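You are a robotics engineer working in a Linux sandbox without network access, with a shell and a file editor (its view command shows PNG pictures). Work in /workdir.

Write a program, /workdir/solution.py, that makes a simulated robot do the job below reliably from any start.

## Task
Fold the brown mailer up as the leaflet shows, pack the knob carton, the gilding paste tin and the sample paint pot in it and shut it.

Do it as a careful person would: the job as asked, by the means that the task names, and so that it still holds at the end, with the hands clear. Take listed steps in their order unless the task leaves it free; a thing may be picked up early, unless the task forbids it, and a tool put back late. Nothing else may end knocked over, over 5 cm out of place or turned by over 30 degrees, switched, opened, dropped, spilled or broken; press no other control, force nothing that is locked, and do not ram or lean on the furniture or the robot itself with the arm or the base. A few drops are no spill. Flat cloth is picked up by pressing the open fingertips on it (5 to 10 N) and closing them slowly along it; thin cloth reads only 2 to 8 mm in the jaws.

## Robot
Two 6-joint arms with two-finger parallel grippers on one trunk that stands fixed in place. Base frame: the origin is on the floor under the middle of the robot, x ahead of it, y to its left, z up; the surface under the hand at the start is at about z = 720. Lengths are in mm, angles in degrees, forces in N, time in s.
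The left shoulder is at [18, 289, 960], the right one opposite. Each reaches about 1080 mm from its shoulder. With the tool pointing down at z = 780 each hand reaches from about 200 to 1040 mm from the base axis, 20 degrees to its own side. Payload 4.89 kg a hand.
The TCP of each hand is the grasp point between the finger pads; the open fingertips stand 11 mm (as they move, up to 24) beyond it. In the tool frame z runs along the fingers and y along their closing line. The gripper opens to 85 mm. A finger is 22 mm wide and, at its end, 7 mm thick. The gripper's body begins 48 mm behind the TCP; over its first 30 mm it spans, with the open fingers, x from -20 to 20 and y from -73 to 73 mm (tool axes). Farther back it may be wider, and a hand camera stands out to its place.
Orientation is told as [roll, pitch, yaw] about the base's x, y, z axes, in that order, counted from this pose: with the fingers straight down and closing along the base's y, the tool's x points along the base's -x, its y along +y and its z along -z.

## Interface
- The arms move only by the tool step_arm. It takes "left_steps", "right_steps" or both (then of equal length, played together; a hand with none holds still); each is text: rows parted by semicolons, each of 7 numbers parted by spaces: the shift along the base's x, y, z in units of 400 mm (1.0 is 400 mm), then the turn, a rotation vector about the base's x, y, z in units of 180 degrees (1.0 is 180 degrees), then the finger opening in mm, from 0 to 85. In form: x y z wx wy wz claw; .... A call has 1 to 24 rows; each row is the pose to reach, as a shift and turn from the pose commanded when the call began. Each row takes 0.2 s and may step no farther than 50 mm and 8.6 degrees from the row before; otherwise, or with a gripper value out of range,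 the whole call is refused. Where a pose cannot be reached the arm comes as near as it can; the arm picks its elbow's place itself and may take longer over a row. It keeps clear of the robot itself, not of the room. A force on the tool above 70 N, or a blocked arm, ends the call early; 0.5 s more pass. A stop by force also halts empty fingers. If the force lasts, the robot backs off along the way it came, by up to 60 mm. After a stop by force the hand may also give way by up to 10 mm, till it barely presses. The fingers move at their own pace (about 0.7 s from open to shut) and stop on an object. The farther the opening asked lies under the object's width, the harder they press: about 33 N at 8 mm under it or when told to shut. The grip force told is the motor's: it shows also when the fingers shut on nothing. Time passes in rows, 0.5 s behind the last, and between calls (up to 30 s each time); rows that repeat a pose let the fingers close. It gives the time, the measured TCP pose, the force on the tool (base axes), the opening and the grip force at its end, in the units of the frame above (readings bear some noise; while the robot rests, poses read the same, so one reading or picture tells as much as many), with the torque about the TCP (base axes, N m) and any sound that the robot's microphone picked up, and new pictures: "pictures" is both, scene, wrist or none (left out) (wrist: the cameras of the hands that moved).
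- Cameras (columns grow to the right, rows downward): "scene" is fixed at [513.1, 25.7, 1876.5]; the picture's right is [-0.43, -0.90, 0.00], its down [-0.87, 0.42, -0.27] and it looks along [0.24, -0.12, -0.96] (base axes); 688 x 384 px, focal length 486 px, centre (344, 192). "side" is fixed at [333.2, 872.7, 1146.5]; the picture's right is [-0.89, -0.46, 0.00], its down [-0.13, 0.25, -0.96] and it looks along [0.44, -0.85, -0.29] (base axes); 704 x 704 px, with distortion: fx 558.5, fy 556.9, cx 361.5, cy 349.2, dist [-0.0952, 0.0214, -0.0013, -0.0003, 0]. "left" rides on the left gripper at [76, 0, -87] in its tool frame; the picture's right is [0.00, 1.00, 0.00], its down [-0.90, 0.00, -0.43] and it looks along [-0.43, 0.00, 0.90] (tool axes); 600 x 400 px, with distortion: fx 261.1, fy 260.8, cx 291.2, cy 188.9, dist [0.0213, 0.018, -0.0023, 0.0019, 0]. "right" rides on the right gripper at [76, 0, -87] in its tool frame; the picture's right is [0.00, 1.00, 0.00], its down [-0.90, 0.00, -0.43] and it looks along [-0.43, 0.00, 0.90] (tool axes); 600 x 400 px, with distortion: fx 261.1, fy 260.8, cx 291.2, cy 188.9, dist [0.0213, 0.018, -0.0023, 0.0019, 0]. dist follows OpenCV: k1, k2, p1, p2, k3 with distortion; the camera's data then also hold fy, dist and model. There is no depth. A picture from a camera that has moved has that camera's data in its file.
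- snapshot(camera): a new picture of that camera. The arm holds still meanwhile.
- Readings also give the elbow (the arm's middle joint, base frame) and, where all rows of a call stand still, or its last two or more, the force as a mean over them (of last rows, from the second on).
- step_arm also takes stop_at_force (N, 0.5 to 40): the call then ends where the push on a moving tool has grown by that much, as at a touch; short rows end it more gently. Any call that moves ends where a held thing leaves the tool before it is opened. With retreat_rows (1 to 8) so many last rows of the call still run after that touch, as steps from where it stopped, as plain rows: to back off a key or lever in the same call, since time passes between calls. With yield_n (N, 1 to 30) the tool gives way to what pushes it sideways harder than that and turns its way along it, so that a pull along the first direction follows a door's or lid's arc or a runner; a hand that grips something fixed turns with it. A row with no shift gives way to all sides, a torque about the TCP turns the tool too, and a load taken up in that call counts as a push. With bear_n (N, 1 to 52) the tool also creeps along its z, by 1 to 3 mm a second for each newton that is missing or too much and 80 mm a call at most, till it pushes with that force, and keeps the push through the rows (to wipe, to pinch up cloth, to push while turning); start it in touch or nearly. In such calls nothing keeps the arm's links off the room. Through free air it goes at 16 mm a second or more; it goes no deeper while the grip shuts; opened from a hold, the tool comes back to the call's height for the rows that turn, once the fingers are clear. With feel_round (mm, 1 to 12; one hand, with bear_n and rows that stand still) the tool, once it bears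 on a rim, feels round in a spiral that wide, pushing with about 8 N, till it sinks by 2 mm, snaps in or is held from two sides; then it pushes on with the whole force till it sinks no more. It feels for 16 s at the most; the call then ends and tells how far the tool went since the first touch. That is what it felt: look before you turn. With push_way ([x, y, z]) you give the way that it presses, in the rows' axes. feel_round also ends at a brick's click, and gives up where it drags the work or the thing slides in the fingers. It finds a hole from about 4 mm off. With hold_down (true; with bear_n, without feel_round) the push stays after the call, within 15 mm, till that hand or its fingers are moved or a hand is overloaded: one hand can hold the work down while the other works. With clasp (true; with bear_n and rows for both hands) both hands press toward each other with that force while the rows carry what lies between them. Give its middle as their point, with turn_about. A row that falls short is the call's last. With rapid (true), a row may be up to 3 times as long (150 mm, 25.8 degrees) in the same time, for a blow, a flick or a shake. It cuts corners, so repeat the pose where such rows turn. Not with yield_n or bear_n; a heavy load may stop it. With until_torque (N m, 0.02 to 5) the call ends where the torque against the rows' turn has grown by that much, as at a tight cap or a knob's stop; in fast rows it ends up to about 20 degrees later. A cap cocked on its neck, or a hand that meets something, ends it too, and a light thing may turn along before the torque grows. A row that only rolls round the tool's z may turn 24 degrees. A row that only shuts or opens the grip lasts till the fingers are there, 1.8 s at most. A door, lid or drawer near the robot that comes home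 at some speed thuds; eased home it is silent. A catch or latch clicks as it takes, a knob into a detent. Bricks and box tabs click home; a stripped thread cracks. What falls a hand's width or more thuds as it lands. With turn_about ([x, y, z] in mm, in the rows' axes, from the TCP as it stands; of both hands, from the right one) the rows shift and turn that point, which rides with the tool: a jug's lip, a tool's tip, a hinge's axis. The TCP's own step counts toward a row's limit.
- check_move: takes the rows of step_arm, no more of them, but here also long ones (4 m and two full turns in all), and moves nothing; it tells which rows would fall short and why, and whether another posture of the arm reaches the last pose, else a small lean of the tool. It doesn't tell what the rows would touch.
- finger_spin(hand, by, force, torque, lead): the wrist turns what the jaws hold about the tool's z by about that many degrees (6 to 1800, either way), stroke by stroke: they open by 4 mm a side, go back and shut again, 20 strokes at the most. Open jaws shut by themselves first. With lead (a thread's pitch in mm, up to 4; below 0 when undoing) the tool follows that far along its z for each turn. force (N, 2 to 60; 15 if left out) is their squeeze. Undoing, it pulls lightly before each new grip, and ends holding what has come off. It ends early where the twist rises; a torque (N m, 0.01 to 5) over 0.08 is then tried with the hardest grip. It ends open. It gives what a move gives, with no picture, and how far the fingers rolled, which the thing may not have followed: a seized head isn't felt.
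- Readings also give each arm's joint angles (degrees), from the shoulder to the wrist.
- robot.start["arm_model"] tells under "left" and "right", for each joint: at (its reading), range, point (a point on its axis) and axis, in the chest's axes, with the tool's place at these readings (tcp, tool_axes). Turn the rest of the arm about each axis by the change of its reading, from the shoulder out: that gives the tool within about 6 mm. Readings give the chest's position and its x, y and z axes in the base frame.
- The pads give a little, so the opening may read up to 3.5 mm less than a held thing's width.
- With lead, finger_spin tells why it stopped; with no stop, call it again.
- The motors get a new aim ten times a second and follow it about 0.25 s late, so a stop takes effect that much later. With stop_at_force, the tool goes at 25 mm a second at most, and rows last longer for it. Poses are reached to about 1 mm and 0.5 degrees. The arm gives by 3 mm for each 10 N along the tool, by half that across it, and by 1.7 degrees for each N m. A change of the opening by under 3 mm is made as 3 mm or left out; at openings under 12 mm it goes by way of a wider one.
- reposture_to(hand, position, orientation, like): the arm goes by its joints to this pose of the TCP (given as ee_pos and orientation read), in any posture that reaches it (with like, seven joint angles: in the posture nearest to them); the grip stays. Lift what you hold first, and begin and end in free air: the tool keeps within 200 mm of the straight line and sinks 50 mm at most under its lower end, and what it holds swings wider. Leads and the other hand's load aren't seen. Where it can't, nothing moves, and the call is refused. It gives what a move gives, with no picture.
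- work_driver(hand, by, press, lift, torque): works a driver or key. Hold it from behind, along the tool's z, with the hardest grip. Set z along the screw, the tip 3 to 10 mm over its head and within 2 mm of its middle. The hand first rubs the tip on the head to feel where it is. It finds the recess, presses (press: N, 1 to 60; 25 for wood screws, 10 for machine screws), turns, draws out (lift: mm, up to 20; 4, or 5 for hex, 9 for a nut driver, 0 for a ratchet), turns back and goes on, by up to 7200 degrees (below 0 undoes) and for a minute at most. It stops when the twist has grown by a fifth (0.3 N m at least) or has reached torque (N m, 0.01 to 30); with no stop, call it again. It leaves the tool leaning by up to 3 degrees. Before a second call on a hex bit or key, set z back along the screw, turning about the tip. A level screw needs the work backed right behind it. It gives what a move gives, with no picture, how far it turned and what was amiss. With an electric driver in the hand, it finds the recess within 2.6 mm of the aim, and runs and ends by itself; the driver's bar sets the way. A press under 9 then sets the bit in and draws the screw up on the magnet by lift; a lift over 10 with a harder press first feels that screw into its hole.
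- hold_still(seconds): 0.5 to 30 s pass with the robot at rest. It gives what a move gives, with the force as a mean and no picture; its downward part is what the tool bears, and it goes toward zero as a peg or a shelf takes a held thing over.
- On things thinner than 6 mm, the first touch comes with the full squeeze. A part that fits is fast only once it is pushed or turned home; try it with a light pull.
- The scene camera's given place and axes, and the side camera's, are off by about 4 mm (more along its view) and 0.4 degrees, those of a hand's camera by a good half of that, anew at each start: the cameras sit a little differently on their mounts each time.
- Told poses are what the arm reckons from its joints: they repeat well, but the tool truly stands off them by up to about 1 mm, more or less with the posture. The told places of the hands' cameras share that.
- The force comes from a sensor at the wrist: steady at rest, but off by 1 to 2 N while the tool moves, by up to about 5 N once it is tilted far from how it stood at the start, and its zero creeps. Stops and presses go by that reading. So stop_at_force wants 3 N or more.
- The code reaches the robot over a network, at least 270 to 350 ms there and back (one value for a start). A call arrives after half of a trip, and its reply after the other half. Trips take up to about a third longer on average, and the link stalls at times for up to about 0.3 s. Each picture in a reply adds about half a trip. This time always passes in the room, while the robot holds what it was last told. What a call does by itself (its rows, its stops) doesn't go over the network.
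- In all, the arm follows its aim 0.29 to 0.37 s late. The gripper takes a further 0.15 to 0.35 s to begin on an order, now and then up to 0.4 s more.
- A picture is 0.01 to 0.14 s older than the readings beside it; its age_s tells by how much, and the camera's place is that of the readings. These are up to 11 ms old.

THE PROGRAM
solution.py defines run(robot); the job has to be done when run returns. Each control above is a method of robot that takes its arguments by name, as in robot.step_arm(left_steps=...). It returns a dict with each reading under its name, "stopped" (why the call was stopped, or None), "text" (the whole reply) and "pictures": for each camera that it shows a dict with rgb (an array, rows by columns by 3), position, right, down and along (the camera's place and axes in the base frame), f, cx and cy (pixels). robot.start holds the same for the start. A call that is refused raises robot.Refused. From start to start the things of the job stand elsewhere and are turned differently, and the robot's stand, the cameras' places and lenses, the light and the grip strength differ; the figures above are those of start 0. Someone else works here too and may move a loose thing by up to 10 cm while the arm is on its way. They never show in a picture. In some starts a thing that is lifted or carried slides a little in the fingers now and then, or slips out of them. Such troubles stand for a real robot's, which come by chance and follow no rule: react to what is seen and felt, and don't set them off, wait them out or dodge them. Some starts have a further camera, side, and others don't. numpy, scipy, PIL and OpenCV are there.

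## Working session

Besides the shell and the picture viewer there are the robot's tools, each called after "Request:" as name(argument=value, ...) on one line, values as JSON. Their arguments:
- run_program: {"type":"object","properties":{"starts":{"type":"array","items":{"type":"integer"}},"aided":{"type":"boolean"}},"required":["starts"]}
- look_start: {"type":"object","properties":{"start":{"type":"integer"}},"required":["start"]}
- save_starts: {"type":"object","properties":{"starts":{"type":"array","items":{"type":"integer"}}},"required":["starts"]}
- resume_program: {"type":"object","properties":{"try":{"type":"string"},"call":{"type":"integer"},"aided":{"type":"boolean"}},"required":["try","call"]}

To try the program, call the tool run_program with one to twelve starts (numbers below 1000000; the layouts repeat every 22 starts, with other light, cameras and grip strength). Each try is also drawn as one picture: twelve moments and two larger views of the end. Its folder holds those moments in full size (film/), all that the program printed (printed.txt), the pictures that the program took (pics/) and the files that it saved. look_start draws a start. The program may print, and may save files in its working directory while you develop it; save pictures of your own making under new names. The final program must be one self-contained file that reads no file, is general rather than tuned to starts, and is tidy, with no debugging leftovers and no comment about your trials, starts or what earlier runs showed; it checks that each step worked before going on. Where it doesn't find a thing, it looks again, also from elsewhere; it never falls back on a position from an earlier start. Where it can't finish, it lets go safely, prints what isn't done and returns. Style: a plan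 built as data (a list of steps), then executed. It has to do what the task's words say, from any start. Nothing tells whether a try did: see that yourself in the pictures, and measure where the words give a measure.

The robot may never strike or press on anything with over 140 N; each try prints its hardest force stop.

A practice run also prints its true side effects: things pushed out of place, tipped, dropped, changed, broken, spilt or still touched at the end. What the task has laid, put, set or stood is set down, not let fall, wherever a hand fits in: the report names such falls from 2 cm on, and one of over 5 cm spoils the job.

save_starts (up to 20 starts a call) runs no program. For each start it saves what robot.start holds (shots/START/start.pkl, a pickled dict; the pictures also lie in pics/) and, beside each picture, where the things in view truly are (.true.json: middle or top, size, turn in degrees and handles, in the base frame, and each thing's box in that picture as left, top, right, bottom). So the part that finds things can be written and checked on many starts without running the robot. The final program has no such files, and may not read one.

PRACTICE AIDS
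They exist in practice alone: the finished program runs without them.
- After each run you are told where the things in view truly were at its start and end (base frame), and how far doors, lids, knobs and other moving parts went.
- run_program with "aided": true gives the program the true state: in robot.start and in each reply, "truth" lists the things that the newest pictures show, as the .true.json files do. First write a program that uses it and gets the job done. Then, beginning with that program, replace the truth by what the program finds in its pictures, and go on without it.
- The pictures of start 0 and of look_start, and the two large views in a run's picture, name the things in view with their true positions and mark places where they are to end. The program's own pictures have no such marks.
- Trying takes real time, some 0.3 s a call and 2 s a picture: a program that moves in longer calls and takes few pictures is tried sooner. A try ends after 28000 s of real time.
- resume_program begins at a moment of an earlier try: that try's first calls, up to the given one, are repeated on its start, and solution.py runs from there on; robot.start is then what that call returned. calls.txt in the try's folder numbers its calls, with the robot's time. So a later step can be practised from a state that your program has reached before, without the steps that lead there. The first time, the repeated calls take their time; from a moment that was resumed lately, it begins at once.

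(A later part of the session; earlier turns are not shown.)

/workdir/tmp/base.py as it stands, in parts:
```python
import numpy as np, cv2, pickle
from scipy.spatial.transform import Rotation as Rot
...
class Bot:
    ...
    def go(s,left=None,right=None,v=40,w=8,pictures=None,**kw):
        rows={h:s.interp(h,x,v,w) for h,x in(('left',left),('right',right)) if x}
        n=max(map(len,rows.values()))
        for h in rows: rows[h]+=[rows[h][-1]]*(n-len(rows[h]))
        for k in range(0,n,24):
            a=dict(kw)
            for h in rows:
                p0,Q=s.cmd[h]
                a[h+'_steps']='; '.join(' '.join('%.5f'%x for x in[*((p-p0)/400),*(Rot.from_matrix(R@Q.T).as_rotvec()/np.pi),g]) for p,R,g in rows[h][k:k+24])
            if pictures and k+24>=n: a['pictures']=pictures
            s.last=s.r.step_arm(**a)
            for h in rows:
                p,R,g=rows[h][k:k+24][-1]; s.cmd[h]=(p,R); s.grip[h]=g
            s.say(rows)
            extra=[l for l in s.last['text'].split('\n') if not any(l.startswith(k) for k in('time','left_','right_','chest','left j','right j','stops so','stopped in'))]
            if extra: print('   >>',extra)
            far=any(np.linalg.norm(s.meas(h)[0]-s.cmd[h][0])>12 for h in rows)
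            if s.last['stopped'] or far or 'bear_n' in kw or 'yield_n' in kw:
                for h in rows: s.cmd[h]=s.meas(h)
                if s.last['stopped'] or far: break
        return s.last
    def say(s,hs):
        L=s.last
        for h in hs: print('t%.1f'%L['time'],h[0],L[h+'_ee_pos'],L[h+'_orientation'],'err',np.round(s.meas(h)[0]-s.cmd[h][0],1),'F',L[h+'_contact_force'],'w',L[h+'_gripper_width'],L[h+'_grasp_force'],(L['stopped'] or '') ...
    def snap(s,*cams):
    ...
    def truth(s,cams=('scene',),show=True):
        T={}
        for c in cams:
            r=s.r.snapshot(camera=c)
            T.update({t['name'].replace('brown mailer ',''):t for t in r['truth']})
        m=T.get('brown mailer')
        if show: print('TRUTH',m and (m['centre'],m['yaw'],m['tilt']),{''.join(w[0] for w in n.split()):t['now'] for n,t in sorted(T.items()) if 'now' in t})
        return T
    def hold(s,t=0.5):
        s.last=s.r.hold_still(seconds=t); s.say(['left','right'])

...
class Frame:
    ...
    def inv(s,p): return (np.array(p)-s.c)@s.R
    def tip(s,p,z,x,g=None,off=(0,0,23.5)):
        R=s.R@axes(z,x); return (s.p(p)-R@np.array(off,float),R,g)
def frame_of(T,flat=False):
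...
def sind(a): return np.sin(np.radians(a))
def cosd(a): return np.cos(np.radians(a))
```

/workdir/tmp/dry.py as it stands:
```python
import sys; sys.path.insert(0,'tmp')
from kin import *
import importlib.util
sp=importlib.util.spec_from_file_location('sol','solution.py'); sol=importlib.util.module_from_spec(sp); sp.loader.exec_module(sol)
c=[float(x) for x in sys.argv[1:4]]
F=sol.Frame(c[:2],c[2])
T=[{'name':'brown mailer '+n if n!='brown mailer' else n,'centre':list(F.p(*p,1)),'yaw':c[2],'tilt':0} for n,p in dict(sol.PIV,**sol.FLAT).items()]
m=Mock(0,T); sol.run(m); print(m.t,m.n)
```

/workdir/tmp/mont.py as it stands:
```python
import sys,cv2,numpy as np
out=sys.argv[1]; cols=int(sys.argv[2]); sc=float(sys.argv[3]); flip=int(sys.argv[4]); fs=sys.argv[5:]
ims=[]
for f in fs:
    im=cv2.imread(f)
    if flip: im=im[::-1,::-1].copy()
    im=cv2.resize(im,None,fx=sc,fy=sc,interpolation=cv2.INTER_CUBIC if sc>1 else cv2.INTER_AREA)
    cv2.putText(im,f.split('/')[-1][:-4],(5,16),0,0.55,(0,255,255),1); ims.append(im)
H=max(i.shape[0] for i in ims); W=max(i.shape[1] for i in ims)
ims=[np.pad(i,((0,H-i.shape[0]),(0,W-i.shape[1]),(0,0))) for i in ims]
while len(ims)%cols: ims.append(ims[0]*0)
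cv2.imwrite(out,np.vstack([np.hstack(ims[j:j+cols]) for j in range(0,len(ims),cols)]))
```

```bash
cd /workdir; D=$(ls -d runs/* | tail -1); echo $D; cut -c1-200 $D/printed.txt; ls $D/pics | grep png | tr '\n' ' '
```

```text
runs/006_start0
TRUTH ([590.0, -16.0, 722.0], -104.0, 0) {'bw': -0.0, 'fw': 0.1, 'lfe': 0.0, 'liw': 0.0, 'rbe': 0.0, 'rfe': 0.0, 'riw': 0.0, 'rlw': 0.0, 'row': 0.1, 'rwt': 0.0}
frame [590.  -15.6] -104.15
t29.3 l [614.0, 37.1, 750.5] [0.0, -16.7, -104.1] err [ 0.4  0.1 -0. ] F [0.6, -0.9, -0.1] w 0.0 19.6  
t29.3 r [456.2, -33.5, 749.1] [0.1, -0.3, 75.8] err [ 0.6 -0.2  0.6] F [-1.1, 0.5, 0.4] w 0.0 24.7  
t30.8 l [614.0, 37.1, 748.5] [0.0, -16.7, -104.1] err [0.4 0.1 8. ] F [0.3, -1.3, 0.4] w 0.0 23.0 stopped in row 3 (left hand): the force on the tool changed by as much 
t32.5 l [614.0, 37.1, 748.0] [0.1, -16.7, -104.1] err [0.  0.  7.5] F [-4.6, 0.2, 17.6] w 0.0 23.1  
t34.3 r [455.8, -33.2, 743.5] [0.1, -0.2, 75.8] err [0.2 0.1 4. ] F [0.1, 0.4, 0.8] w 0.0 24.9 stopped in row 3 (right hand): the force on the tool changed by as muc 
t35.6 r [455.8, -33.3, 743.5] [0.1, -0.3, 75.8] err [ 0.  -0.1 -0.6] F [0.2, 0.3, 0.3] w 0.0 25.1  
t38.6 r [466.3, -35.6, 743.8] [0.1, -0.3, 75.8] err [-1.1  0.5 -0.3] F [-1.0, -0.3, 0.4] w 0.0 25.1 stopped in row 8 (right hand): the force on the tool changed by as muc 
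[  49.65863236 -115.10130577   23.8       ]
t40.5 r [468.3, -36.5, 753.7] [0.1, -0.3, 75.8] err [ 0.2 -0.4 -0.1] F [-0.9, 0.7, -0.7] w 0.0 25.0  
{'front wall': -0.0, 'left outer wall': 0.0, 'right front ear': 0.0, 'back wall': -0.0, 'left back ear': 0.0, 'left wall top': 0.0, 'left front ear': 0.0, 'left inner wall': 0.0, 'right outer wall': 0
t42.1 r [470.7, -37.4, 763.6] [0.1, -0.3, 75.8] err [ 0.1 -0.7  0.1] F [-1.1, 0.2, -0.9] w 0.0 24.9  
{'front wall': -0.0, 'left outer wall': 0.0, 'right front ear': 0.0, 'back wall': -0.0, 'left back ear': 0.0, 'left wall top': 0.0, 'left front ear': 0.0, 'left inner wall': 0.0, 'right outer wall': 0
t43.8 r [474.5, -38.3, 772.5] [0.1, -0.3, 75.8] err [-0.2 -0.6 -0. ] F [-0.9, 0.4, -1.5] w 0.0 24.4  
{'left outer wall': 0.0, 'front wall': -0.0, 'right front ear': 0.0, 'back wall': -0.0, 'left back ear': 0.0, 'left wall top': 0.0, 'left front ear': 0.0, 'left inner wall': 0.0, 'right outer wall': 0
t45.8 r [483.6, -40.5, 784.6] [0.1, -0.3, 75.8] err [-0.  -0.5  0.1] F [-1.6, 0.6, -0.9] w 0.0 25.0  
{'left outer wall': 0.0, 'front wall': -0.0, 'right front ear': 0.0, 'back wall': -0.0, 'left back ear': 0.0, 'left wall top': 0.0, 'left front ear': 0.0, 'left inner wall': 0.0, 'right outer wall': 0
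t47.7 r [495.2, -42.9, 793.3] [0.1, -0.3, 75.8] err [ 0.1 -0.  -0.3] F [-1.3, 0.4, -0.5] w 0.0 25.1  
{'left outer wall': 0.0, 'front wall': -0.0, 'right front ear': 0.0, 'back wall': -0.0, 'left back ear': 0.0, 'left wall top': 0.0, 'left front ear': 0.0, 'left inner wall': 0.0, 'right outer wall': 0
TRUTH ([595.0, -16.0, 721.0], -102.0, 0) {'bw': -0.0, 'fw': -0.0, 'lbe': 0.0, 'lfe': 0.0, 'liw': 0.0, 'llw': 0.0, 'low': 0.0, 'lwt': 0.0, 'rfe': 0.0, 'row': 0.1, 'rwt': 0.0}
018_side.png 019_scene.png 026_right.png 030_right.png 033_right.png 034_side.png 
```

```bash
cd /workdir; P=runs/006_start0/pics; python3 tmp/mont.py tmp/m.png 2 1 0 $P/026_right.png $P/030_right.png; ls runs/006_start0/film
```

```text
00_24s.png
01_24s.png
02_25s.png
03_25s.png
04_31s.png
05_31s.png
06_39s.png
07_39s.png
08_44s.png
09_44s.png
10_49s.png
11_49s.png
```

View /workdir/tmp/m.png

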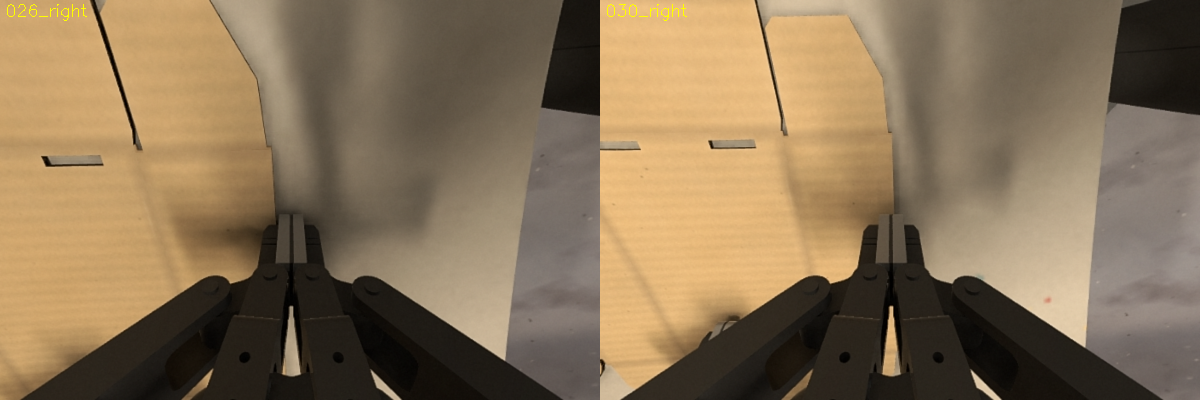

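```bash
cd /workdir; cat >> tmp/base.py <<'E'
def angs(b):
    T={t['name'].replace('brown mailer ',''):t for t in b.last.get('truth',[])}; m=T.get('brown mailer')
    print('   ANG',m and (m['centre'],m['yaw'],m['tilt']),{''.join(w[0] for w in n.split()):t['now'] for n,t in sorted(T.items()) if 'now' in t})
E
cat > tmp/p3.py <<'E'
def run(robot):
    b=Bot(robot)
    B=frame_of(b.truth(('scene',)),True)
    zl=(0.15,-0.15,-1); zr=(0,0,-1); xr=(0,-1,0)
    b.go(left=[B.tip((15,35,60),zl,(-1,0,0),0),B.tip((15,35,9),zl,(-1,0,0),0)],right=[B.tip((25,-130,60),zr,xr,0),B.tip((25,-130,5),zr,xr,0)])
    b.go(left=[B.tip((15,35,-2),zl,(-1,0,0),0)],v=3,stop_at_force=4)
    b.go(left=[(b.cmd['left'][0]-[0,0,12],)],v=3)
    b.go(right=[B.tip((25,-130,-4),zr,xr,0)],v=3,stop_at_force=4)
    z=B.inv(b.cmd['right'][0])[2]-23.5+0.4
    for v in (-127,-125,-124,-123): b.go(right=[B.tip((25,v,z),zr,xr)],v=2)
    for a in (5,10,20,30,45,60):
        b.go(right=[B.tip((25,-123+57.5*(1-cosd(a))+3*sind(a),z+57.5*sind(a)),zr,xr)],v=4,pictures='wrist' if a in(10,30,60) else None)
        angs(b)
    b.hold()
E
cat tmp/base.py tmp/p3.py > solution.py; python3 tmp/dry.py 590 -16 -104 | grep '!!!'
```

```text
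!!! call 2 {'left low': 715}
!!! call 3 {'left low': 703}
!!! call 4 {'right low': 715}
!!! call 5 {'right low': 715}
!!! call 6 {'right low': 715}
!!! call 7 {'right low': 715}
!!! call 8 {'right low': 715}
!!! call 9 {'right low': 718}
!!! call 10 {'gap': 19}
!!! call 11 {'gap': 18}
!!! call 12 {'gap': 14}
!!! call 13 {'gap': 8}
!!! call 14 {'gap': 1}
```

Request:
resume_program(try="004_start0", call=13, aided=true)

```text
start 0: the program ran to its end; ended at 52 s after 16 calls; force stops 0; side effects: order box is still touched; picture: runs/007_start0/film.png
truly, at the start (base frame, mm): brown mailer middle [739.0, -103.0, 721.0], turned -107.0 degrees; knob carton middle [803.0, -414.0, 743.0], turned 97.0 degrees; brown mailer inside top [743.0, -104.0, 723.0], turned -107.0 degrees; gilding paste tin middle [719.0, -425.0, 739.0], turned 97.0 degrees; sample paint pot middle [635.0, -436.0, 745.0], turned 97.0 degrees; brown mailer left front ear middle [693.0, 32.0, 721.0], turned to -0.0 degrees (shut 90.0, open 0.0); brown mailer left wall top middle [785.0, 45.0, 721.0], turned to 0.0 degrees (shut 90.0, open 0.0); brown mailer left inner wall middle [795.0, 75.0, 721.0], turned to 0.0 degrees (shut 90.0, open 0.0); brown mailer left outer wall middle [776.0, 14.0, 721.0], turned to -0.0 degrees (shut 90.0, open 0.0); brown mailer front wall middle [658.0, -78.0, 721.0], turned to 0.0 degrees (shut 90.0, open 0.0); brown mailer right inner wall middle [683.0, -281.0, 721.0], turned to 0.0 degrees (shut 90.0, open 0.0); brown mailer left back ear middle [854.0, -19.0, 721.0], turned to 0.0 degrees (shut 90.0, open 0.0); order board middle [719.0, -425.0, 724.0], turned 97.0 degrees; brown mailer right wall top middle [692.0, -251.0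, 721.0], turned to 0.0 degrees (shut 90.0, open 0.0); brown mailer right front ear middle [624.0, -187.0, 721.0], turned to -0.0 degrees (shut 90.0, open 0.0); brown mailer right outer wall middle [702.0, -220.0, 721.0], turned to -0.0 degrees (shut 90.0, open 0.0)
truly, at the end (base frame, mm): brown mailer middle [592.0, -16.0, 721.0], turned -104.0 degrees; knob carton middle [803.0, -414.0, 743.0], turned 97.0 degrees; brown mailer inside top [596.0, -17.0, 723.0], turned -104.0 degrees; gilding paste tin middle [719.0, -425.0, 739.0], turned 97.0 degrees; sample paint pot middle [635.0, -436.0, 745.0], turned 97.0 degrees; brown mailer back wall middle [676.0, -37.0, 721.0], turned to -0.0 degrees (shut 90.0, open 0.0); brown mailer front wall middle [510.0, 4.0, 722.0], turned to 1.1 degrees (shut 90.0, open 0.0); brown mailer right front ear middle [483.0, -108.0, 722.0], turned to 0.0 degrees (shut 90.0, open 0.0); brown mailer right back ear middle [647.0, -148.0, 722.0], turned to 0.0 degrees (shut 90.0, open 0.0); brown mailer right outer wall middle [563.0, -135.0, 722.0], turned to 0.1 degrees (shut 90.0, open 0.0); brown mailer lid middle [757.0, -57.0, 722.0], turned to 0.0 degrees (shut 90.0, open 0.0); brown mailer left back ear middle [701.0, 75.0, 722.0], turned to 0.0 degrees (shut 90.0, open 0.0); brown mailer left outer wall middle [621.0, 103.0, 722.0], turned to 0.0 degrees (shut 90.0, open 0.0); brown mailer right wall top middle [556.0, -167.0, 722.0], turned to 0.0 degrees (shut 90.0, open 0.0); brown mailer left front ear middle [538.0, 115.0, 722.0], turned to 0.0 degrees (shut 90.0, open 0.0); brown mailer right lid wing middle [734.0, -157.0, 722.0], turned to 0.0 degrees (shut 90.0, open 0.0)
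truly, parts that move: brown mailer left front ear turns from 90 (shut) to 0 (open) degrees: -0 at the start, -0 to -0 on the way, 0 at the end; brown mailer left wall top turns from 90 (shut) to 0 (open) degrees: 0 at the start, 0 to 0 on the way, 0 at the end; brown mailer left inner wall turns from 90 (shut) to 0 (open) degrees: 0 at the start, 0 to 0 on the way, 0 at the end; brown mailer left outer wall turns from 90 (shut) to 0 (open) degrees: -0 at the start, -0 to -0 on the way, 0 at the end; brown mailer front wall turns from 90 (shut) to 0 (open) degrees: 0 at the start, 0 to 1.1 on the way, 1.1 at the end; brown mailer right inner wall turns from 90 (shut) to 0 (open) degrees: 0 at the start, 0 to 0 on the way, 0 at the end; brown mailer left back ear turns from 90 (shut) to 0 (open) degrees: 0 at the start, 0 to 0 on the way, 0 at the end; brown mailer right wall top turns from 90 (shut) to 0 (open) degrees: 0 at the start, 0 to 0 on the way, 0 at the end
8, -8.1, -102.7] err [ 0.1 -0.2 11. ] F [-6.0, 2.9, 24.9] w 0.0 23.3  
t34.8 r [458.1, -8.6, 743.5] [0.1, -0.1, -14.1] err [ 0.2 -0.6  4. ] F [-0.1, 0.2, 0.4] w 0.0 24.7 stopped in row 3 (right hand): the force on the tool changed by as muc 
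t36.3 r [460.9, -9.1, 743.7] [0.1, -0.1, -14.1] err [ 0.1 -0.3 -0.2] F [-0.5, 0.2, 0.0] w 0.0 24.8  
t37.5 r [462.6, -8.9, 743.8] [0.1, 0.0, -14.1] err [-0.1  0.4 -0.1] F [-1.7, 0.3, 0.8] w 0.0 23.2  
t38.9 r [463.2, -9.5, 743.7] [0.1, 0.0, -14.1] err [-0.5  0.  -0.2] F [-2.7, 0.6, 0.7] w 0.0 22.6  
t40.1 r [464.3, -9.4, 743.5] [0.1, 0.0, -14.1] err [-0.4  0.4 -0.4] F [-3.0, 0.8, 0.4] w 0.0 24.6  
t41.6 r [465.5, -10.1, 748.6] [0.2, -0.1, -14.1] err [ 0.4 -0.2 -0.3] F [-1.6, 0.5, -1.0] w 0.0 24.5  
   ANG ([593.0, -16.0, 721.0], -104.0, 0) {'bw': -0.0, 'fw': 1.1, 'lbe': 0.0, 'lfe': 0.0, 'low': 0.0, 'l': 0.0, 'rbe': 0.0, 'rfe': 0.0, 'rlw': 0.0, 'row': 0.1, 'rwt': 0.0}
t43.2 r [465.8, -9.9, 753.8] [0.1, -0.1, -14.1] err [-0.2  0.2 -0.1] F [-1.2, 0.4, -0.1] w 0.0 24.7  
   ANG ([592.0, -16.0, 721.0], -104.0, 0) {'bw': -0.0, 'fw': 1.1, 'lbe': 0.0, 'lfe': 0.0, 'low': 0.0, 'l': 0.0, 'rbe': 0.0, 'rfe': 0.0, 'rlw': 0.0, 'row': 0.1, 'rwt': 0.0}
t45.0 r [469.7, -10.8, 763.3] [0.1, -0.1, -14.1] err [ 0.7  0.1 -0.3] F [-0.9, 0.5, -1.0] w 0.0 24.8  
   ANG ([592.0, -16.0, 721.0], -104.0, 0) {'bw': -0.0, 'fw': 1.1, 'lbe': 0.0, 'lfe': 0.0, 'low': 0.0, 'l': 0.0, 'rbe': 0.0, 'rfe': 0.0, 'rlw': 0.0, 'row': 0.1, 'rwt': 0.0}
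t46.6 r [473.5, -11.4, 772.7] [0.1, -0.1, -14.1] err [-0.1  0.6  0.1] F [-1.3, -0.1, -0.4] w 0.0 24.9  
   ANG ([592.0, -16.0, 721.0], -104.0, 0) {'bw': -0.0, 'fw': 1.1, 'lbe': 0.0, 'lfe': 0.0, 'low': 0.0, 'l': 0.0, 'rbe': 0.0, 'rfe': 0.0, 'rlw': 0.0, 'row': 0.1, 'rwt': 0.0}
t48.7 r [483.1, -14.2, 784.2] [0.1, -0.1, -14.1] err [ 0.   0.2 -0.4] F [-1.5, 0.2, -0.9] w 0.0 24.8  
   ANG ([592.0, -16.0, 721.0], -104.0, 0) {'bw': -0.0, 'fw': 1.1, 'lbe': 0.0, 'lfe': 0.0, 'low': 0.0, 'l': 0.0, 'rbe': 0.0, 'rfe': 0.0, 'rlw': 0.0, 'row': 0.1, 'rwt': 0.0}
t50.5 r [495.0, -17.3, 793.2] [0.1, -0.1, -14.1] err [-0.1  0.1 -0.5] F [-1.8, 0.6, -0.7] w 0.0 24.7  
   ANG ([592.0, -16.0, 721.0], -104.0, 0) {'bw': -0.0, 'fw': 1.1, 'lbe': 0.0, 'lfe': 0.0, 'low': 0.0, 'l': 0.0, 'rbe': 0.0, 'rfe': 0.0, 'rlw': 0.0, 'row': 0.1, 'rwt': 0.0}
t52.1 l [625.5, -36.4, 747.6] [-8.7, -8.0, -102.7] err [ 0.6 -0.2 11.8] F [1.7, -1.0, 3.2] w 0.0 20.1  
t52.1 r [495.0, -17.3, 793.2] [0.1, -0.1, -14.1] err [-0.1  0.1 -0.5] F [-1.9, 0.7, -0.7] w 0.0 25.2
```

```bash
cd /workdir; D=$(ls -d runs/* | tail -1); echo $D; cut -c1-200 $D/printed.txt | head -14; ls $D/pics | grep png | tr '\n' ' '
```

```text
runs/007_start0
TRUTH ([590.0, -16.0, 722.0], -104.0, 0) {'bw': -0.0, 'fw': 0.1, 'lfe': 0.0, 'liw': 0.0, 'rbe': 0.0, 'rfe': 0.0, 'riw': 0.0, 'rlw': 0.0, 'row': 0.1, 'rwt': 0.0}
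frame [590.  -15.6] -104.15
t29.3 l [624.9, -36.5, 751.8] [-8.8, -8.3, -102.8] err [ 0.4 -0.3 -0.2] F [1.1, -0.8, 0.2] w 0.0 19.6  
t29.3 r [458.3, -8.5, 749.3] [0.1, -0.1, -14.1] err [ 0.4 -0.5  0.8] F [-0.7, 0.2, 1.0] w 0.0 24.7  
t31.0 l [624.9, -36.2, 747.8] [-8.7, -8.3, -102.7] err [ 0.4 -0.   6.8] F [0.7, -0.3, 1.6] w 0.0 19.8 stopped in row 4 (left hand): the force on the tool changed by as much 
t32.9 l [625.0, -36.4, 746.8] [-8.8, -8.1, -102.7] err [ 0.1 -0.2 11. ] F [-6.0, 2.9, 24.9] w 0.0 23.3  
t34.8 r [458.1, -8.6, 743.5] [0.1, -0.1, -14.1] err [ 0.2 -0.6  4. ] F [-0.1, 0.2, 0.4] w 0.0 24.7 stopped in row 3 (right hand): the force on the tool changed by as muc 
t36.3 r [460.9, -9.1, 743.7] [0.1, -0.1, -14.1] err [ 0.1 -0.3 -0.2] F [-0.5, 0.2, 0.0] w 0.0 24.8  
t37.5 r [462.6, -8.9, 743.8] [0.1, 0.0, -14.1] err [-0.1  0.4 -0.1] F [-1.7, 0.3, 0.8] w 0.0 23.2  
t38.9 r [463.2, -9.5, 743.7] [0.1, 0.0, -14.1] err [-0.5  0.  -0.2] F [-2.7, 0.6, 0.7] w 0.0 22.6  
t40.1 r [464.3, -9.4, 743.5] [0.1, 0.0, -14.1] err [-0.4  0.4 -0.4] F [-3.0, 0.8, 0.4] w 0.0 24.6  
t41.6 r [465.5, -10.1, 748.6] [0.2, -0.1, -14.1] err [ 0.4 -0.2 -0.3] F [-1.6, 0.5, -1.0] w 0.0 24.5  
   ANG ([593.0, -16.0, 721.0], -104.0, 0) {'bw': -0.0, 'fw': 1.1, 'lbe': 0.0, 'lfe': 0.0, 'low': 0.0, 'l': 0.0, 'rbe': 0.0, 'rfe': 0.0, 'rlw': 0.0, 'row': 0.1, 'rwt': 0.0}
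t43.2 r [465.8, -9.9, 753.8] [0.1, -0.1, -14.1] err [-0.2  0.2 -0.1] F [-1.2, 0.4, -0.1] w 0.0 24.7  
018_side.png 019_scene.png 032_right.png 034_right.png 037_right.png 
```

```bash
cd /workdir; cat > tmp/p3.py <<'E'
def run(robot):
    b=Bot(robot)
    B=frame_of(b.truth(('scene',)),True)
    zl=(0.15,-0.25,-1); zr=(0,0,-1); xr=(0,-1,0)
    b.go(left=[B.tip((15,35,60),zl,(-1,0,0),0),B.tip((15,35,10),zl,(-1,0,0),0)],right=[B.tip((25,-130,60),zr,xr,0),B.tip((25,-130,5),zr,xr,0)])
    b.go(left=[B.tip((15,35,-2),zl,(-1,0,0),0)],v=3,stop_at_force=4)
    b.go(left=[(None,)]*3,bear_n=30,hold_down=True)
    b.go(right=[B.tip((25,-130,-4),zr,xr,0)],v=3,stop_at_force=4)
    z=B.inv(b.cmd['right'][0])[2]-23.5+0.4
    for v in (-125,-124,-123): b.go(right=[B.tip((25,v,z),zr,xr)],v=2); b.say(['left'])
    for a in (5,10,20,30,45,60):
        b.go(right=[B.tip((25,-123+57.5*(1-cosd(a))+3*sind(a),z+57.5*sind(a)),zr,xr)],v=4,pictures='wrist' if a in(30,) else None)
        angs(b)
    b.hold()
E
sed -i "s/if s.last\['stopped'\] or far or 'bear_n' in kw/if s.last['stopped'] or far or 'bear_n' in kw/" tmp/base.py
cat tmp/base.py tmp/p3.py > solution.py; python3 tmp/dry.py 590 -16 -104 | grep '!!!'
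```

```text
!!! call 2 {'left low': 715}
!!! call 3 {'left low': 715}
!!! call 4 {'right low': 715}
!!! call 5 {'right low': 715}
!!! call 6 {'right low': 715}
!!! call 7 {'right low': 715}
!!! call 8 {'right low': 718}
!!! call 13 {'gap': 16}
```

Request:
resume_program(try="004_start0", call=13, aided=true)

```text
start 0: the program ran to its end; ended at 51 s after 15 calls; force stops 0; side effects: order box is still touched; picture: runs/008_start0/film.png
truly, at the start (base frame, mm): brown mailer middle [739.0, -103.0, 721.0], turned -107.0 degrees; knob carton middle [803.0, -414.0, 743.0], turned 97.0 degrees; brown mailer inside top [743.0, -104.0, 723.0], turned -107.0 degrees; gilding paste tin middle [719.0, -425.0, 739.0], turned 97.0 degrees; sample paint pot middle [635.0, -436.0, 745.0], turned 97.0 degrees; brown mailer left front ear middle [693.0, 32.0, 721.0], turned to -0.0 degrees (shut 90.0, open 0.0); brown mailer left wall top middle [785.0, 45.0, 721.0], turned to 0.0 degrees (shut 90.0, open 0.0); brown mailer left inner wall middle [795.0, 75.0, 721.0], turned to 0.0 degrees (shut 90.0, open 0.0); brown mailer left outer wall middle [776.0, 14.0, 721.0], turned to -0.0 degrees (shut 90.0, open 0.0); brown mailer front wall middle [658.0, -78.0, 721.0], turned to 0.0 degrees (shut 90.0, open 0.0); brown mailer right inner wall middle [683.0, -281.0, 721.0], turned to 0.0 degrees (shut 90.0, open 0.0); brown mailer left back ear middle [854.0, -19.0, 721.0], turned to 0.0 degrees (shut 90.0, open 0.0); order board middle [719.0, -425.0, 724.0], turned 97.0 degrees; brown mailer right wall top middle [692.0, -251.0, 721.0], turned to 0.0 degrees (shut 90.0, open 0.0); brown mailer right front ear middle [624.0, -187.0, 721.0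], turned to -0.0 degrees (shut 90.0, open 0.0); brown mailer right outer wall middle [702.0, -220.0, 721.0], turned to -0.0 degrees (shut 90.0, open 0.0)
truly, at the end (base frame, mm): brown mailer middle [590.0, -16.0, 721.0], turned -104.0 degrees; knob carton middle [803.0, -414.0, 743.0], turned 97.0 degrees; brown mailer inside top [594.0, -17.0, 723.0], turned -104.0 degrees; gilding paste tin middle [719.0, -425.0, 739.0], turned 97.0 degrees; sample paint pot middle [635.0, -436.0, 745.0], turned 97.0 degrees; brown mailer back wall middle [673.0, -37.0, 721.0], turned to 0.0 degrees (shut 90.0, open 0.0); brown mailer front wall middle [508.0, 5.0, 722.0], turned to 0.0 degrees (shut 90.0, open 0.0); brown mailer right back ear middle [644.0, -148.0, 722.0], turned to 0.0 degrees (shut 90.0, open 0.0); brown mailer right front ear middle [481.0, -107.0, 722.0], turned to 0.0 degrees (shut 90.0, open 0.0); brown mailer right outer wall middle [560.0, -135.0, 722.0], turned to 0.1 degrees (shut 90.0, open 0.0); brown mailer lid middle [755.0, -57.0, 721.0], turned to -0.0 degrees (shut 90.0, open 0.0); brown mailer left back ear middle [700.0, 75.0, 722.0], turned to 0.0 degrees (shut 90.0, open 0.0); brown mailer left outer wall middle [620.0, 103.0, 722.0], turned to 0.0 degrees (shut 90.0, open 0.0); brown mailer right wall top middle [552.0, -166.0, 722.0], turned to 0.0 degrees (shut 90.0, open 0.0); brown mailer left front ear middle [537.0, 116.0, 722.0], turned to 0.0 degrees (shut 90.0, open 0.0); brown mailer right lid wing middle [730.0, -158.0, 722.0], turned to 0.0 degrees (shut 90.0, open 0.0)
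truly, parts that move: brown mailer left front ear turns from 90 (shut) to 0 (open) degrees: -0 at the start, -0 to -0 on the way, 0 at the end; brown mailer left wall top turns from 90 (shut) to 0 (open) degrees: 0 at the start, 0 to 0 on the way, 0 at the end; brown mailer left inner wall turns from 90 (shut) to 0 (open) degrees: 0 at the start, 0 to 0 on the way, 0 at the end; brown mailer left outer wall turns from 90 (shut) to 0 (open) degrees: -0 at the start, -0 to -0 on the way, 0 at the end; brown mailer front wall turns from 90 (shut) to 0 (open) degrees: 0 at the start, 0 to 9.1 on the way, 0 at the end; brown mailer right inner wall turns from 90 (shut) to 0 (open) degrees: 0 at the start, 0 to 0 on the way, 0 at the end; brown mailer left back ear turns from 90 (shut) to 0 (open) degrees: 0 at the start, 0 to 0 on the way, 0 at the end; brown mailer right wall top turns from 90 (shut) to 0 (open) degrees: 0 at the start, 0 to 0 on the way, 0 at the end
e tool changed by as muc 
t36.1 r [462.3, -9.0, 744.1] [0.1, 0.0, -14.1] err [-0.4  0.3  0. ] F [-1.7, 0.8, -0.3] w 0.0 23.0  
t36.1 l [626.9, -37.5, 746.4] [-13.8, -7.6, -102.2] err [ 0.  -0.1  0. ] F [0.8, 3.3, 30.6] w 0.0 23.0  
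t37.4 r [462.4, -9.1, 744.2] [0.2, 0.2, -14.1] err [-1.3  0.4  0.1] F [-4.5, 2.7, -0.1] w 0.0 22.9  
t37.4 l [626.9, -37.5, 746.4] [-13.8, -7.6, -102.2] err [ 0.  -0.1  0. ] F [0.9, 3.2, 30.4] w 0.0 22.7  
t38.8 r [462.5, -9.1, 744.1] [0.1, 0.3, -14.1] err [-2.2  0.7  0. ] F [-8.3, 1.5, 0.4] w 0.0 23.2  
t38.8 l [626.9, -37.5, 746.4] [-13.8, -7.6, -102.2] err [ 0.  -0.1  0. ] F [1.2, 3.3, 30.2] w 0.0 22.5  
t40.2 r [462.4, -9.2, 747.7] [0.0, 0.4, -14.1] err [-2.7  0.7 -1.4] F [-8.3, 2.2, -2.1] w 0.0 22.7  
   ANG ([590.0, -16.0, 721.0], -104.0, 0) {'bw': 0.0, 'fw': 3.8, 'lbe': 0.0, 'lfe': 0.0, 'low': 0.0, 'l': -0.0, 'rbe': 0.0, 'rfe': 0.0, 'rlw': 0.0, 'row': 0.1, 'rwt': 0.0}
t41.8 r [463.3, -9.3, 752.9] [0.1, 0.5, -14.1] err [-2.7  0.8 -1.2] F [-10.0, 3.3, -2.0] w 0.0 22.8  
   ANG ([590.0, -16.0, 721.0], -104.0, 0) {'bw': 0.0, 'fw': 9.1, 'lbe': 0.0, 'lfe': 0.0, 'low': 0.0, 'l': -0.0, 'rbe': 0.0, 'rfe': 0.0, 'rlw': 0.0, 'row': 0.1, 'rwt': 0.0}
t43.5 r [469.7, -10.8, 763.6] [0.1, -0.1, -14.1] err [ 0.7  0.1 -0.2] F [-0.8, 0.0, -1.1] w 0.0 25.0  
   ANG ([590.0, -16.0, 721.0], -104.0, 0) {'bw': 0.0, 'fw': 0.0, 'lbe': 0.0, 'lfe': 0.0, 'low': 0.0, 'l': -0.0, 'rbe': 0.0, 'rfe': 0.0, 'rlw': 0.0, 'row': 0.1, 'rwt': 0.0}
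t45.1 r [474.1, -12.0, 772.6] [0.1, -0.1, -14.1] err [ 0.5  0.  -0.2] F [-0.9, 0.3, -1.0] w 0.0 24.4  
   ANG ([590.0, -16.0, 721.0], -104.0, 0) {'bw': 0.0, 'fw': 0.0, 'lbe': 0.0, 'lfe': 0.0, 'low': 0.0, 'l': -0.0, 'rbe': 0.0, 'rfe': 0.0, 'rlw': 0.0, 'row': 0.1, 'rwt': 0.0}
t47.2 r [483.6, -14.1, 784.4] [0.1, -0.1, -14.1] err [ 0.5  0.3 -0.4] F [-0.7, 0.8, -1.3] w 0.0 25.2  
   ANG ([590.0, -16.0, 721.0], -104.0, 0) {'bw': 0.0, 'fw': 0.0, 'lbe': 0.0, 'lfe': 0.0, 'low': 0.0, 'l': -0.0, 'rbe': 0.0, 'rfe': 0.0, 'rlw': 0.0, 'row': 0.1, 'rwt': 0.0}
t49.0 r [495.2, -17.1, 793.8] [0.1, -0.1, -14.1] err [ 0.1  0.3 -0.1] F [-1.5, -0.5, -0.4] w 0.0 24.9  
   ANG ([590.0, -16.0, 721.0], -104.0, 0) {'bw': 0.0, 'fw': 0.0, 'lbe': 0.0, 'lfe': 0.0, 'low': 0.0, 'l': -0.0, 'rbe': 0.0, 'rfe': 0.0, 'rlw': 0.0, 'row': 0.1, 'rwt': 0.0}
t50.3 l [627.0, -37.6, 746.4] [-13.8, -7.6, -102.2] err [ 0.1 -0.2  0. ] F [1.1, 2.9, 30.7] w 0.0 22.7  
t50.3 r [495.2, -17.1, 793.8] [0.1, -0.1, -14.1] err [ 0.1  0.3 -0.1] F [-1.1, -0.5, -0.5] w 0.0 25.1
```

```bash
cd /workdir; D=$(ls -d runs/* | tail -1); echo $D; cut -c1-300 $D/printed.txt | head -14; ls $D/pics | grep png | tr '\n' ' '
```

```text
runs/008_start0
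TRUTH ([590.0, -16.0, 722.0], -104.0, 0) {'bw': -0.0, 'fw': 0.1, 'lfe': 0.0, 'liw': 0.0, 'rbe': 0.0, 'rfe': 0.0, 'riw': 0.0, 'rlw': 0.0, 'row': 0.1, 'rwt': 0.0}
frame [590.  -15.6] -104.15
t29.3 l [626.9, -37.5, 753.0] [-14.3, -8.0, -102.3] err [ 0.3 -0.7  0.4] F [1.1, -0.9, 0.2] w 0.0 19.6  
t29.3 r [458.0, -8.1, 749.1] [0.1, -0.1, -14.1] err [ 0.1 -0.1  0.6] F [-0.8, 0.1, 1.1] w 0.0 24.7  
t31.0 l [626.9, -37.2, 747.5] [-14.2, -8.0, -102.2] err [ 0.3 -0.4  6.9] F [1.0, -0.7, 2.1] w 0.0 19.8 stopped in row 4 (left hand): the force on the tool changed by as much 
t32.7 l [626.9, -37.4, 746.4] [-13.8, -7.6, -102.2] err [ 0.  -0.2 -1.1] F [1.3, 3.2, 28.1] w 0.0 22.7  
t34.4 r [457.2, -7.9, 743.7] [0.1, -0.1, -14.1] err [-0.7  0.1  4.2] F [-0.9, 0.1, 0.1] w 0.0 24.6 stopped in row 3 (right hand): the force on the tool changed by as muc 
t36.1 r [462.3, -9.0, 744.1] [0.1, 0.0, -14.1] err [-0.4  0.3  0. ] F [-1.7, 0.8, -0.3] w 0.0 23.0  
t36.1 l [626.9, -37.5, 746.4] [-13.8, -7.6, -102.2] err [ 0.  -0.1  0. ] F [0.8, 3.3, 30.6] w 0.0 23.0  
t37.4 r [462.4, -9.1, 744.2] [0.2, 0.2, -14.1] err [-1.3  0.4  0.1] F [-4.5, 2.7, -0.1] w 0.0 22.9  
t37.4 l [626.9, -37.5, 746.4] [-13.8, -7.6, -102.2] err [ 0.  -0.1  0. ] F [0.9, 3.2, 30.4] w 0.0 22.7  
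t38.8 r [462.5, -9.1, 744.1] [0.1, 0.3, -14.1] err [-2.2  0.7  0. ] F [-8.3, 1.5, 0.4] w 0.0 23.2  
t38.8 l [626.9, -37.5, 746.4] [-13.8, -7.6, -102.2] err [ 0.  -0.1  0. ] F [1.2, 3.3, 30.2] w 0.0 22.5  
t40.2 r [462.4, -9.2, 747.7] [0.0, 0.4, -14.1] err [-2.7  0.7 -1.4] F [-8.3, 2.2, -2.1] w 0.0 22.7  
018_side.png 019_scene.png 033_right.png 
```

```bash
cd /workdir; python3 - <<'E'
s=open('/workdir/tmp/base.py').read()
s=s.replace("import numpy as np, cv2, pickle","import numpy as np, cv2, pickle, time\nT0=time.time()")
s=s.replace("print('t%.1f'%L['time'],","print('t%.1f/%.0f'%(L['time'],time.time()-T0),")
s+='''
def now(b,n):
    for t in b.last.get('truth',[]):
        if t['name']=='brown mailer '+n: return t['now']
'''
open('/workdir/tmp/base.py','w').write(s)
E
cat > tmp/p3.py <<'E'
def run(robot):
    b=Bot(robot)
    B=frame_of(b.truth(('scene',)),True)
    xr=(0,-1,0); zr=(0,0,-1)
    b.go(right=[B.tip((25,-135,80),zr,xr,0),B.tip((25,-135,10),zr,xr,0),B.tip((25,-130,0.1),zr,xr)])
    for pre,follow in ((5,0),(5,1)):
        b.go(right=[B.tip((25,-125+pre,0.1),zr,xr)],v=2)
        for a in (4,8,12,16,20,25,30,40,50,60):
            r=57.5-pre; t=a*follow
            z=(0,sind(t),-cosd(t))
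            b.go(right=[B.tip((25,-56.5-r*cosd(a)-1.4*sind(a),1.5+r*sind(a)-1.4*cosd(a)),z,xr,off=(-11,0,23.5))],v=5,w=5)
            F=b.F('right')@B.R; an=now(b,'front wall')
            print('     a',a,'is',an,'rad %.1f tan %.1f'%(-F[1]*cosd(an)+F[2]*sind(an),-F[1]*sind(an)-F[2]*cosd(an)))
            if an<a-12: break
        if an>50: break
        b.go(right=[B.tip((25,-140,40),zr,xr,0),B.tip((25,-135,10),zr,xr,0),B.tip((25,-130,0.1),zr,xr)])
E
cat tmp/base.py tmp/p3.py > solution.py
```

```text
(no output)
```

Request:
resume_program(try="008_start0", call=17, aided=true)

```text
start 0: the program ran to its end; ended at 62 s after 20 calls; force stops 0; side effects: order box is still touched; order box front is still touched; picture: runs/009_start0/film.png
truly, at the start (base frame, mm): brown mailer middle [739.0, -103.0, 721.0], turned -107.0 degrees; knob carton middle [803.0, -414.0, 743.0], turned 97.0 degrees; brown mailer inside top [743.0, -104.0, 723.0], turned -107.0 degrees; gilding paste tin middle [719.0, -425.0, 739.0], turned 97.0 degrees; sample paint pot middle [635.0, -436.0, 745.0], turned 97.0 degrees; brown mailer left front ear middle [693.0, 32.0, 721.0], turned to -0.0 degrees (shut 90.0, open 0.0); brown mailer left wall top middle [785.0, 45.0, 721.0], turned to 0.0 degrees (shut 90.0, open 0.0); brown mailer left inner wall middle [795.0, 75.0, 721.0], turned to 0.0 degrees (shut 90.0, open 0.0); brown mailer left outer wall middle [776.0, 14.0, 721.0], turned to -0.0 degrees (shut 90.0, open 0.0); brown mailer front wall middle [658.0, -78.0, 721.0], turned to 0.0 degrees (shut 90.0, open 0.0); brown mailer right inner wall middle [683.0, -281.0, 721.0], turned to 0.0 degrees (shut 90.0, open 0.0); brown mailer left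 back ear middle [854.0, -19.0, 721.0], turned to 0.0 degrees (shut 90.0, open 0.0); order board middle [719.0, -425.0, 724.0], turned 97.0 degrees; brown mailer right wall top middle [692.0, -251.0, 721.0], turned to 0.0 degrees (shut 90.0, open 0.0); brown mailer right front ear middle [624.0, -187.0, 721.0], turned to -0.0 degrees (shut 90.0, open 0.0); brown mailer right outer wall middle [702.0, -220.0, 721.0], turned to -0.0 degrees (shut 90.0, open 0.0)
truly, at the end (base frame, mm): brown mailer middle [592.0, -17.0, 721.0], turned -104.0 degrees; knob carton middle [803.0, -414.0, 743.0], turned 97.0 degrees; brown mailer inside top [596.0, -18.0, 723.0], turned -104.0 degrees; gilding paste tin middle [719.0, -425.0, 739.0], turned 97.0 degrees; sample paint pot middle [635.0, -436.0, 745.0], turned 97.0 degrees; brown mailer back wall middle [675.0, -37.0, 722.0], turned to 0.0 degrees (shut 90.0, open 0.0); brown mailer front wall middle [521.0, 1.0, 745.0], turned to 55.3 degrees (shut 90.0, open 0.0); brown mailer right front ear middle [494.0, -111.0, 744.0], turned to 0.0 degrees (shut 90.0, open 0.0); brown mailer right back ear middle [646.0, -148.0, 722.0], turned to 0.0 degrees (shut 90.0, open 0.0); brown mailer right outer wall middle [563.0, -136.0, 722.0], turned to 0.1 degrees (shut 90.0, open 0.0); brown mailer lid middle [756.0, -57.0, 722.0], turned to -0.0 degrees (shut 90.0, open 0.0); brown mailer left back ear middle [701.0, 75.0, 722.0], turned to 0.0 degrees (shut 90.0, open 0.0); brown mailer left outer wall middle [621.0, 102.0, 722.0], turned to 0.0 degrees (shut 90.0, open 0.0); brown mailer left front ear middle [549.0, 112.0, 744.0], turned to 0.0 degrees (shut 90.0, open 0.0); brown mailer right wall top middle [555.0, -167.0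, 722.0], turned to 0.0 degrees (shut 90.0, open 0.0); brown mailer right lid wing middle [733.0, -157.0, 722.0], turned to 0.0 degrees (shut 90.0, open 0.0)
truly, parts that move: brown mailer left front ear turns from 90 (shut) to 0 (open) degrees: -0 at the start, -0 to -0 on the way, 0 at the end; brown mailer left wall top turns from 90 (shut) to 0 (open) degrees: 0 at the start, 0 to 0 on the way, 0 at the end; brown mailer left inner wall turns from 90 (shut) to 0 (open) degrees: 0 at the start, 0 to 0 on the way, 0 at the end; brown mailer left outer wall turns from 90 (shut) to 0 (open) degrees: -0 at the start, -0 to -0 on the way, 0 at the end; brown mailer front wall turns from 90 (shut) to 0 (open) degrees: 0 at the start, 0 to 55.3 on the way, 55.3 at the end; brown mailer right inner wall turns from 90 (shut) to 0 (open) degrees: 0 at the start, 0 to 0 on the way, 0 at the end; brown mailer left back ear turns from 90 (shut) to 0 (open) degrees: 0 at the start, 0 to 0 on the way, 0 at the end; brown mailer right wall top turns from 90 (shut) to 0 (open) degrees: 0 at the start, 0 to 0 on the way, 0 at the end
7.7, 743.9] [0.1, -0.1, -14.1] err [-0.3  0.4  0.3] F [-0.5, 0.0, 0.6] w 0.0 24.9  
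t37.5/29 r [463.6, -9.7, 743.6] [0.1, 0.6, -14.1] err [-4.   0.8  0. ] F [-13.4, 3.8, 1.7] w 0.0 23.0  
t38.9/34 r [463.6, -9.9, 746.1] [0.1, 0.6, -14.0] err [-4.   0.7 -1.2] F [-9.9, 3.8, -1.7] w 0.0 23.0  
     a 4 is 2.4 rad 10.4 tan 2.1
t40.1/39 r [464.0, -10.0, 749.4] [0.1, 0.6, -14.1] err [-3.9  0.6 -1.5] F [-10.0, 3.5, -2.4] w 0.0 23.3  
     a 8 is 6.0 rad 10.2 tan 3.5
t41.4/43 r [464.5, -10.5, 753.5] [0.1, 0.7, -14.0] err [-3.9  0.3 -1. ] F [-10.8, 3.5, -2.8] w 0.0 22.7  
     a 12 is 9.8 rad 10.7 tan 4.7
t42.8/47 r [465.1, -10.4, 756.5] [0.0, 0.7, -14.1] err [-4.1  0.5 -1.6] F [-12.0, 2.4, -1.9] w 0.0 22.6  
     a 16 is 12.1 rad 11.6 tan 4.4
t44.0/51 r [470.5, -11.2, 761.8] [0.1, -0.1, -14.1] err [0.3 0.  0.2] F [-1.2, 0.1, -0.5] w 0.0 25.2  
     a 20 is 0.0 rad 1.2 tan 0.5
t45.8/56 r [457.6, -7.9, 743.5] [0.1, -0.1, -14.1] err [-0.3  0.2 -0.1] F [-1.6, 0.2, 1.3] w 0.0 24.8  
t47.9/61 r [463.6, -9.6, 743.7] [0.1, 0.5, -14.0] err [-4.   0.9  0.1] F [-10.4, 2.4, 1.1] w 0.0 22.6  
t49.2/66 r [462.6, -9.5, 745.3] [-0.1, -3.5, -13.9] err [-3.5  0.7 -1.1] F [-10.1, 3.1, -0.8] w 0.0 23.3  
     a 4 is 2.6 rad 10.5 tan 1.3
t50.4/70 r [461.5, -9.2, 748.1] [0.0, -7.1, -14.3] err [-3.3  0.6 -1.1] F [-9.4, 2.0, -2.1] w 0.0 23.1  
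     a 8 is 6.0 rad 9.3 tan 3.1
t51.9/74 r [460.4, -9.0, 750.5] [-0.1, -11.1, -14.1] err [-3.5  0.6 -1.2] F [-9.5, 2.6, -2.3] w 0.0 22.4  
     a 12 is 9.4 rad 9.3 tan 3.9
t53.1/78 r [459.7, -9.0, 753.2] [-0.1, -15.0, -13.9] err [-3.6  0.5 -1. ] F [-8.8, 2.8, -2.8] w 0.0 23.7  
     a 16 is 13.0 rad 8.4 tan 4.8
t54.4/82 r [459.0, -8.9, 755.1] [-0.1, -19.2, -13.8] err [-4.1  0.5 -1.4] F [-9.6, 1.7, -2.2] w 0.0 23.2  
     a 20 is 15.7 rad 8.8 tan 4.7
t55.6/86 r [459.5, -8.9, 759.1] [-0.2, -24.3, -14.1] err [-3.7  0.5  0. ] F [-11.2, -1.3, -0.7] w 0.0 23.1  
     a 25 is 21.4 rad 9.6 tan 4.5
t56.9/91 r [460.0, -8.8, 761.4] [-0.2, -29.3, -14.0] err [-3.8  0.8  0. ] F [-10.6, 0.3, 0.3] w 0.0 23.7  
     a 30 is 25.6 rad 9.5 tan 4.2
t58.3/95 r [462.8, -9.7, 766.1] [-0.1, -39.6, -13.9] err [-3.7  0.6  1. ] F [-9.8, -1.6, 2.1] w 0.0 22.8  
     a 40 is 35.5 rad 8.6 tan 3.6
t59.8/100 r [467.5, -10.7, 769.6] [0.0, -50.1, -14.3] err [-3.6  0.7  2.1] F [-10.1, -2.4, 4.0] w 0.0 23.6  
     a 50 is 45.3 rad 9.3 tan 3.7
t61.3/104 r [474.2, -12.2, 771.9] [0.0, -60.4, -14.4] err [-3.3  0.8  3.4] F [-10.5, -3.7, 7.6] w 0.0 23.2  
     a 60 is 55.3 rad 11.5 tan 3.3
```

```bash
cd /workdir; D=$(ls -d runs/* | tail -1); echo $D; cut -c1-300 $D/printed.txt | head -24; cat runs/008_start0/calls.txt | tr '\n' ';'
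```

```text
runs/009_start0
TRUTH ([590.0, -16.0, 721.0], -104.0, 0) {'bw': 0.0, 'fw': 0.1, 'lbe': 0.0, 'lfe': 0.0, 'low': 0.0, 'l': 0.0, 'rbe': 0.0, 'rfe': 0.0, 'rlw': 0.0, 'row': 0.1, 'rwt': 0.0}
frame [590.1 -15.7] -104.16
t35.4/22 r [457.6, -7.7, 743.9] [0.1, -0.1, -14.1] err [-0.3  0.4  0.3] F [-0.5, 0.0, 0.6] w 0.0 24.9  
t37.5/29 r [463.6, -9.7, 743.6] [0.1, 0.6, -14.1] err [-4.   0.8  0. ] F [-13.4, 3.8, 1.7] w 0.0 23.0  
t38.9/34 r [463.6, -9.9, 746.1] [0.1, 0.6, -14.0] err [-4.   0.7 -1.2] F [-9.9, 3.8, -1.7] w 0.0 23.0  
     a 4 is 2.4 rad 10.4 tan 2.1
t40.1/39 r [464.0, -10.0, 749.4] [0.1, 0.6, -14.1] err [-3.9  0.6 -1.5] F [-10.0, 3.5, -2.4] w 0.0 23.3  
     a 8 is 6.0 rad 10.2 tan 3.5
t41.4/43 r [464.5, -10.5, 753.5] [0.1, 0.7, -14.0] err [-3.9  0.3 -1. ] F [-10.8, 3.5, -2.8] w 0.0 22.7  
     a 12 is 9.8 rad 10.7 tan 4.7
t42.8/47 r [465.1, -10.4, 756.5] [0.0, 0.7, -14.1] err [-4.1  0.5 -1.6] F [-12.0, 2.4, -1.9] w 0.0 22.6  
     a 16 is 12.1 rad 11.6 tan 4.4
t44.0/51 r [470.5, -11.2, 761.8] [0.1, -0.1, -14.1] err [0.3 0.  0.2] F [-1.2, 0.1, -0.5] w 0.0 25.2  
     a 20 is 0.0 rad 1.2 tan 0.5
t45.8/56 r [457.6, -7.9, 743.5] [0.1, -0.1, -14.1] err [-0.3  0.2 -0.1] F [-1.6, 0.2, 1.3] w 0.0 24.8  
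t47.9/61 r [463.6, -9.6, 743.7] [0.1, 0.5, -14.0] err [-4.   0.9  0.1] F [-10.4, 2.4, 1.1] w 0.0 22.6  
t49.2/66 r [462.6, -9.5, 745.3] [-0.1, -3.5, -13.9] err [-3.5  0.7 -1.1] F [-10.1, 3.1, -0.8] w 0.0 23.3  
     a 4 is 2.6 rad 10.5 tan 1.3
t50.4/70 r [461.5, -9.2, 748.1] [0.0, -7.1, -14.3] err [-3.3  0.6 -1.1] F [-9.4, 2.0, -2.1] w 0.0 23.1  
     a 8 is 6.0 rad 9.3 tan 3.1
t51.9/74 r [460.4, -9.0, 750.5] [-0.1, -11.1, -14.1] err [-3.5  0.6 -1.2] F [-9.5, 2.6, -2.3] w 0.0 22.4  
     a 12 is 9.4 rad 9.3 tan 3.9
t53.1/78 r [459.7, -9.0, 753.2] [-0.1, -15.0, -13.9] err [-3.6  0.5 -1. ] F [-8.8, 2.8, -2.8] w 0.0 23.7  
     a 16 is 13.0 rad 8.4 tan 4.8
1 3.7 s step_arm;2 5.6 s step_arm;3 7.0 s hold_still;4 9.0 s step_arm;5 10.4 s hold_still;6 15.1 s step_arm;7 15.5 s snapshot;8 17.9 s step_arm;9 18.4 s snapshot;10 20.1 s step_arm;11 22.9 s step_arm;12 23.6 s snapshot;13 24.2 s snapshot;14 24.9 s snapshot;15 29.3 s step_arm;16 31.0 s step_arm;17 32.7 s step_arm;18 34.4 s step_arm;19 36.1 s step_arm;20 37.4 s step_arm;21 38.8 s step_arm;22 40.2 s step_arm;23 41.8 s step_arm;24 43.5 s step_arm;25 45.1 s step_arm;26 47.2 s step_arm;27 49.0 s step_arm;28 50.3 s hold_still;
```

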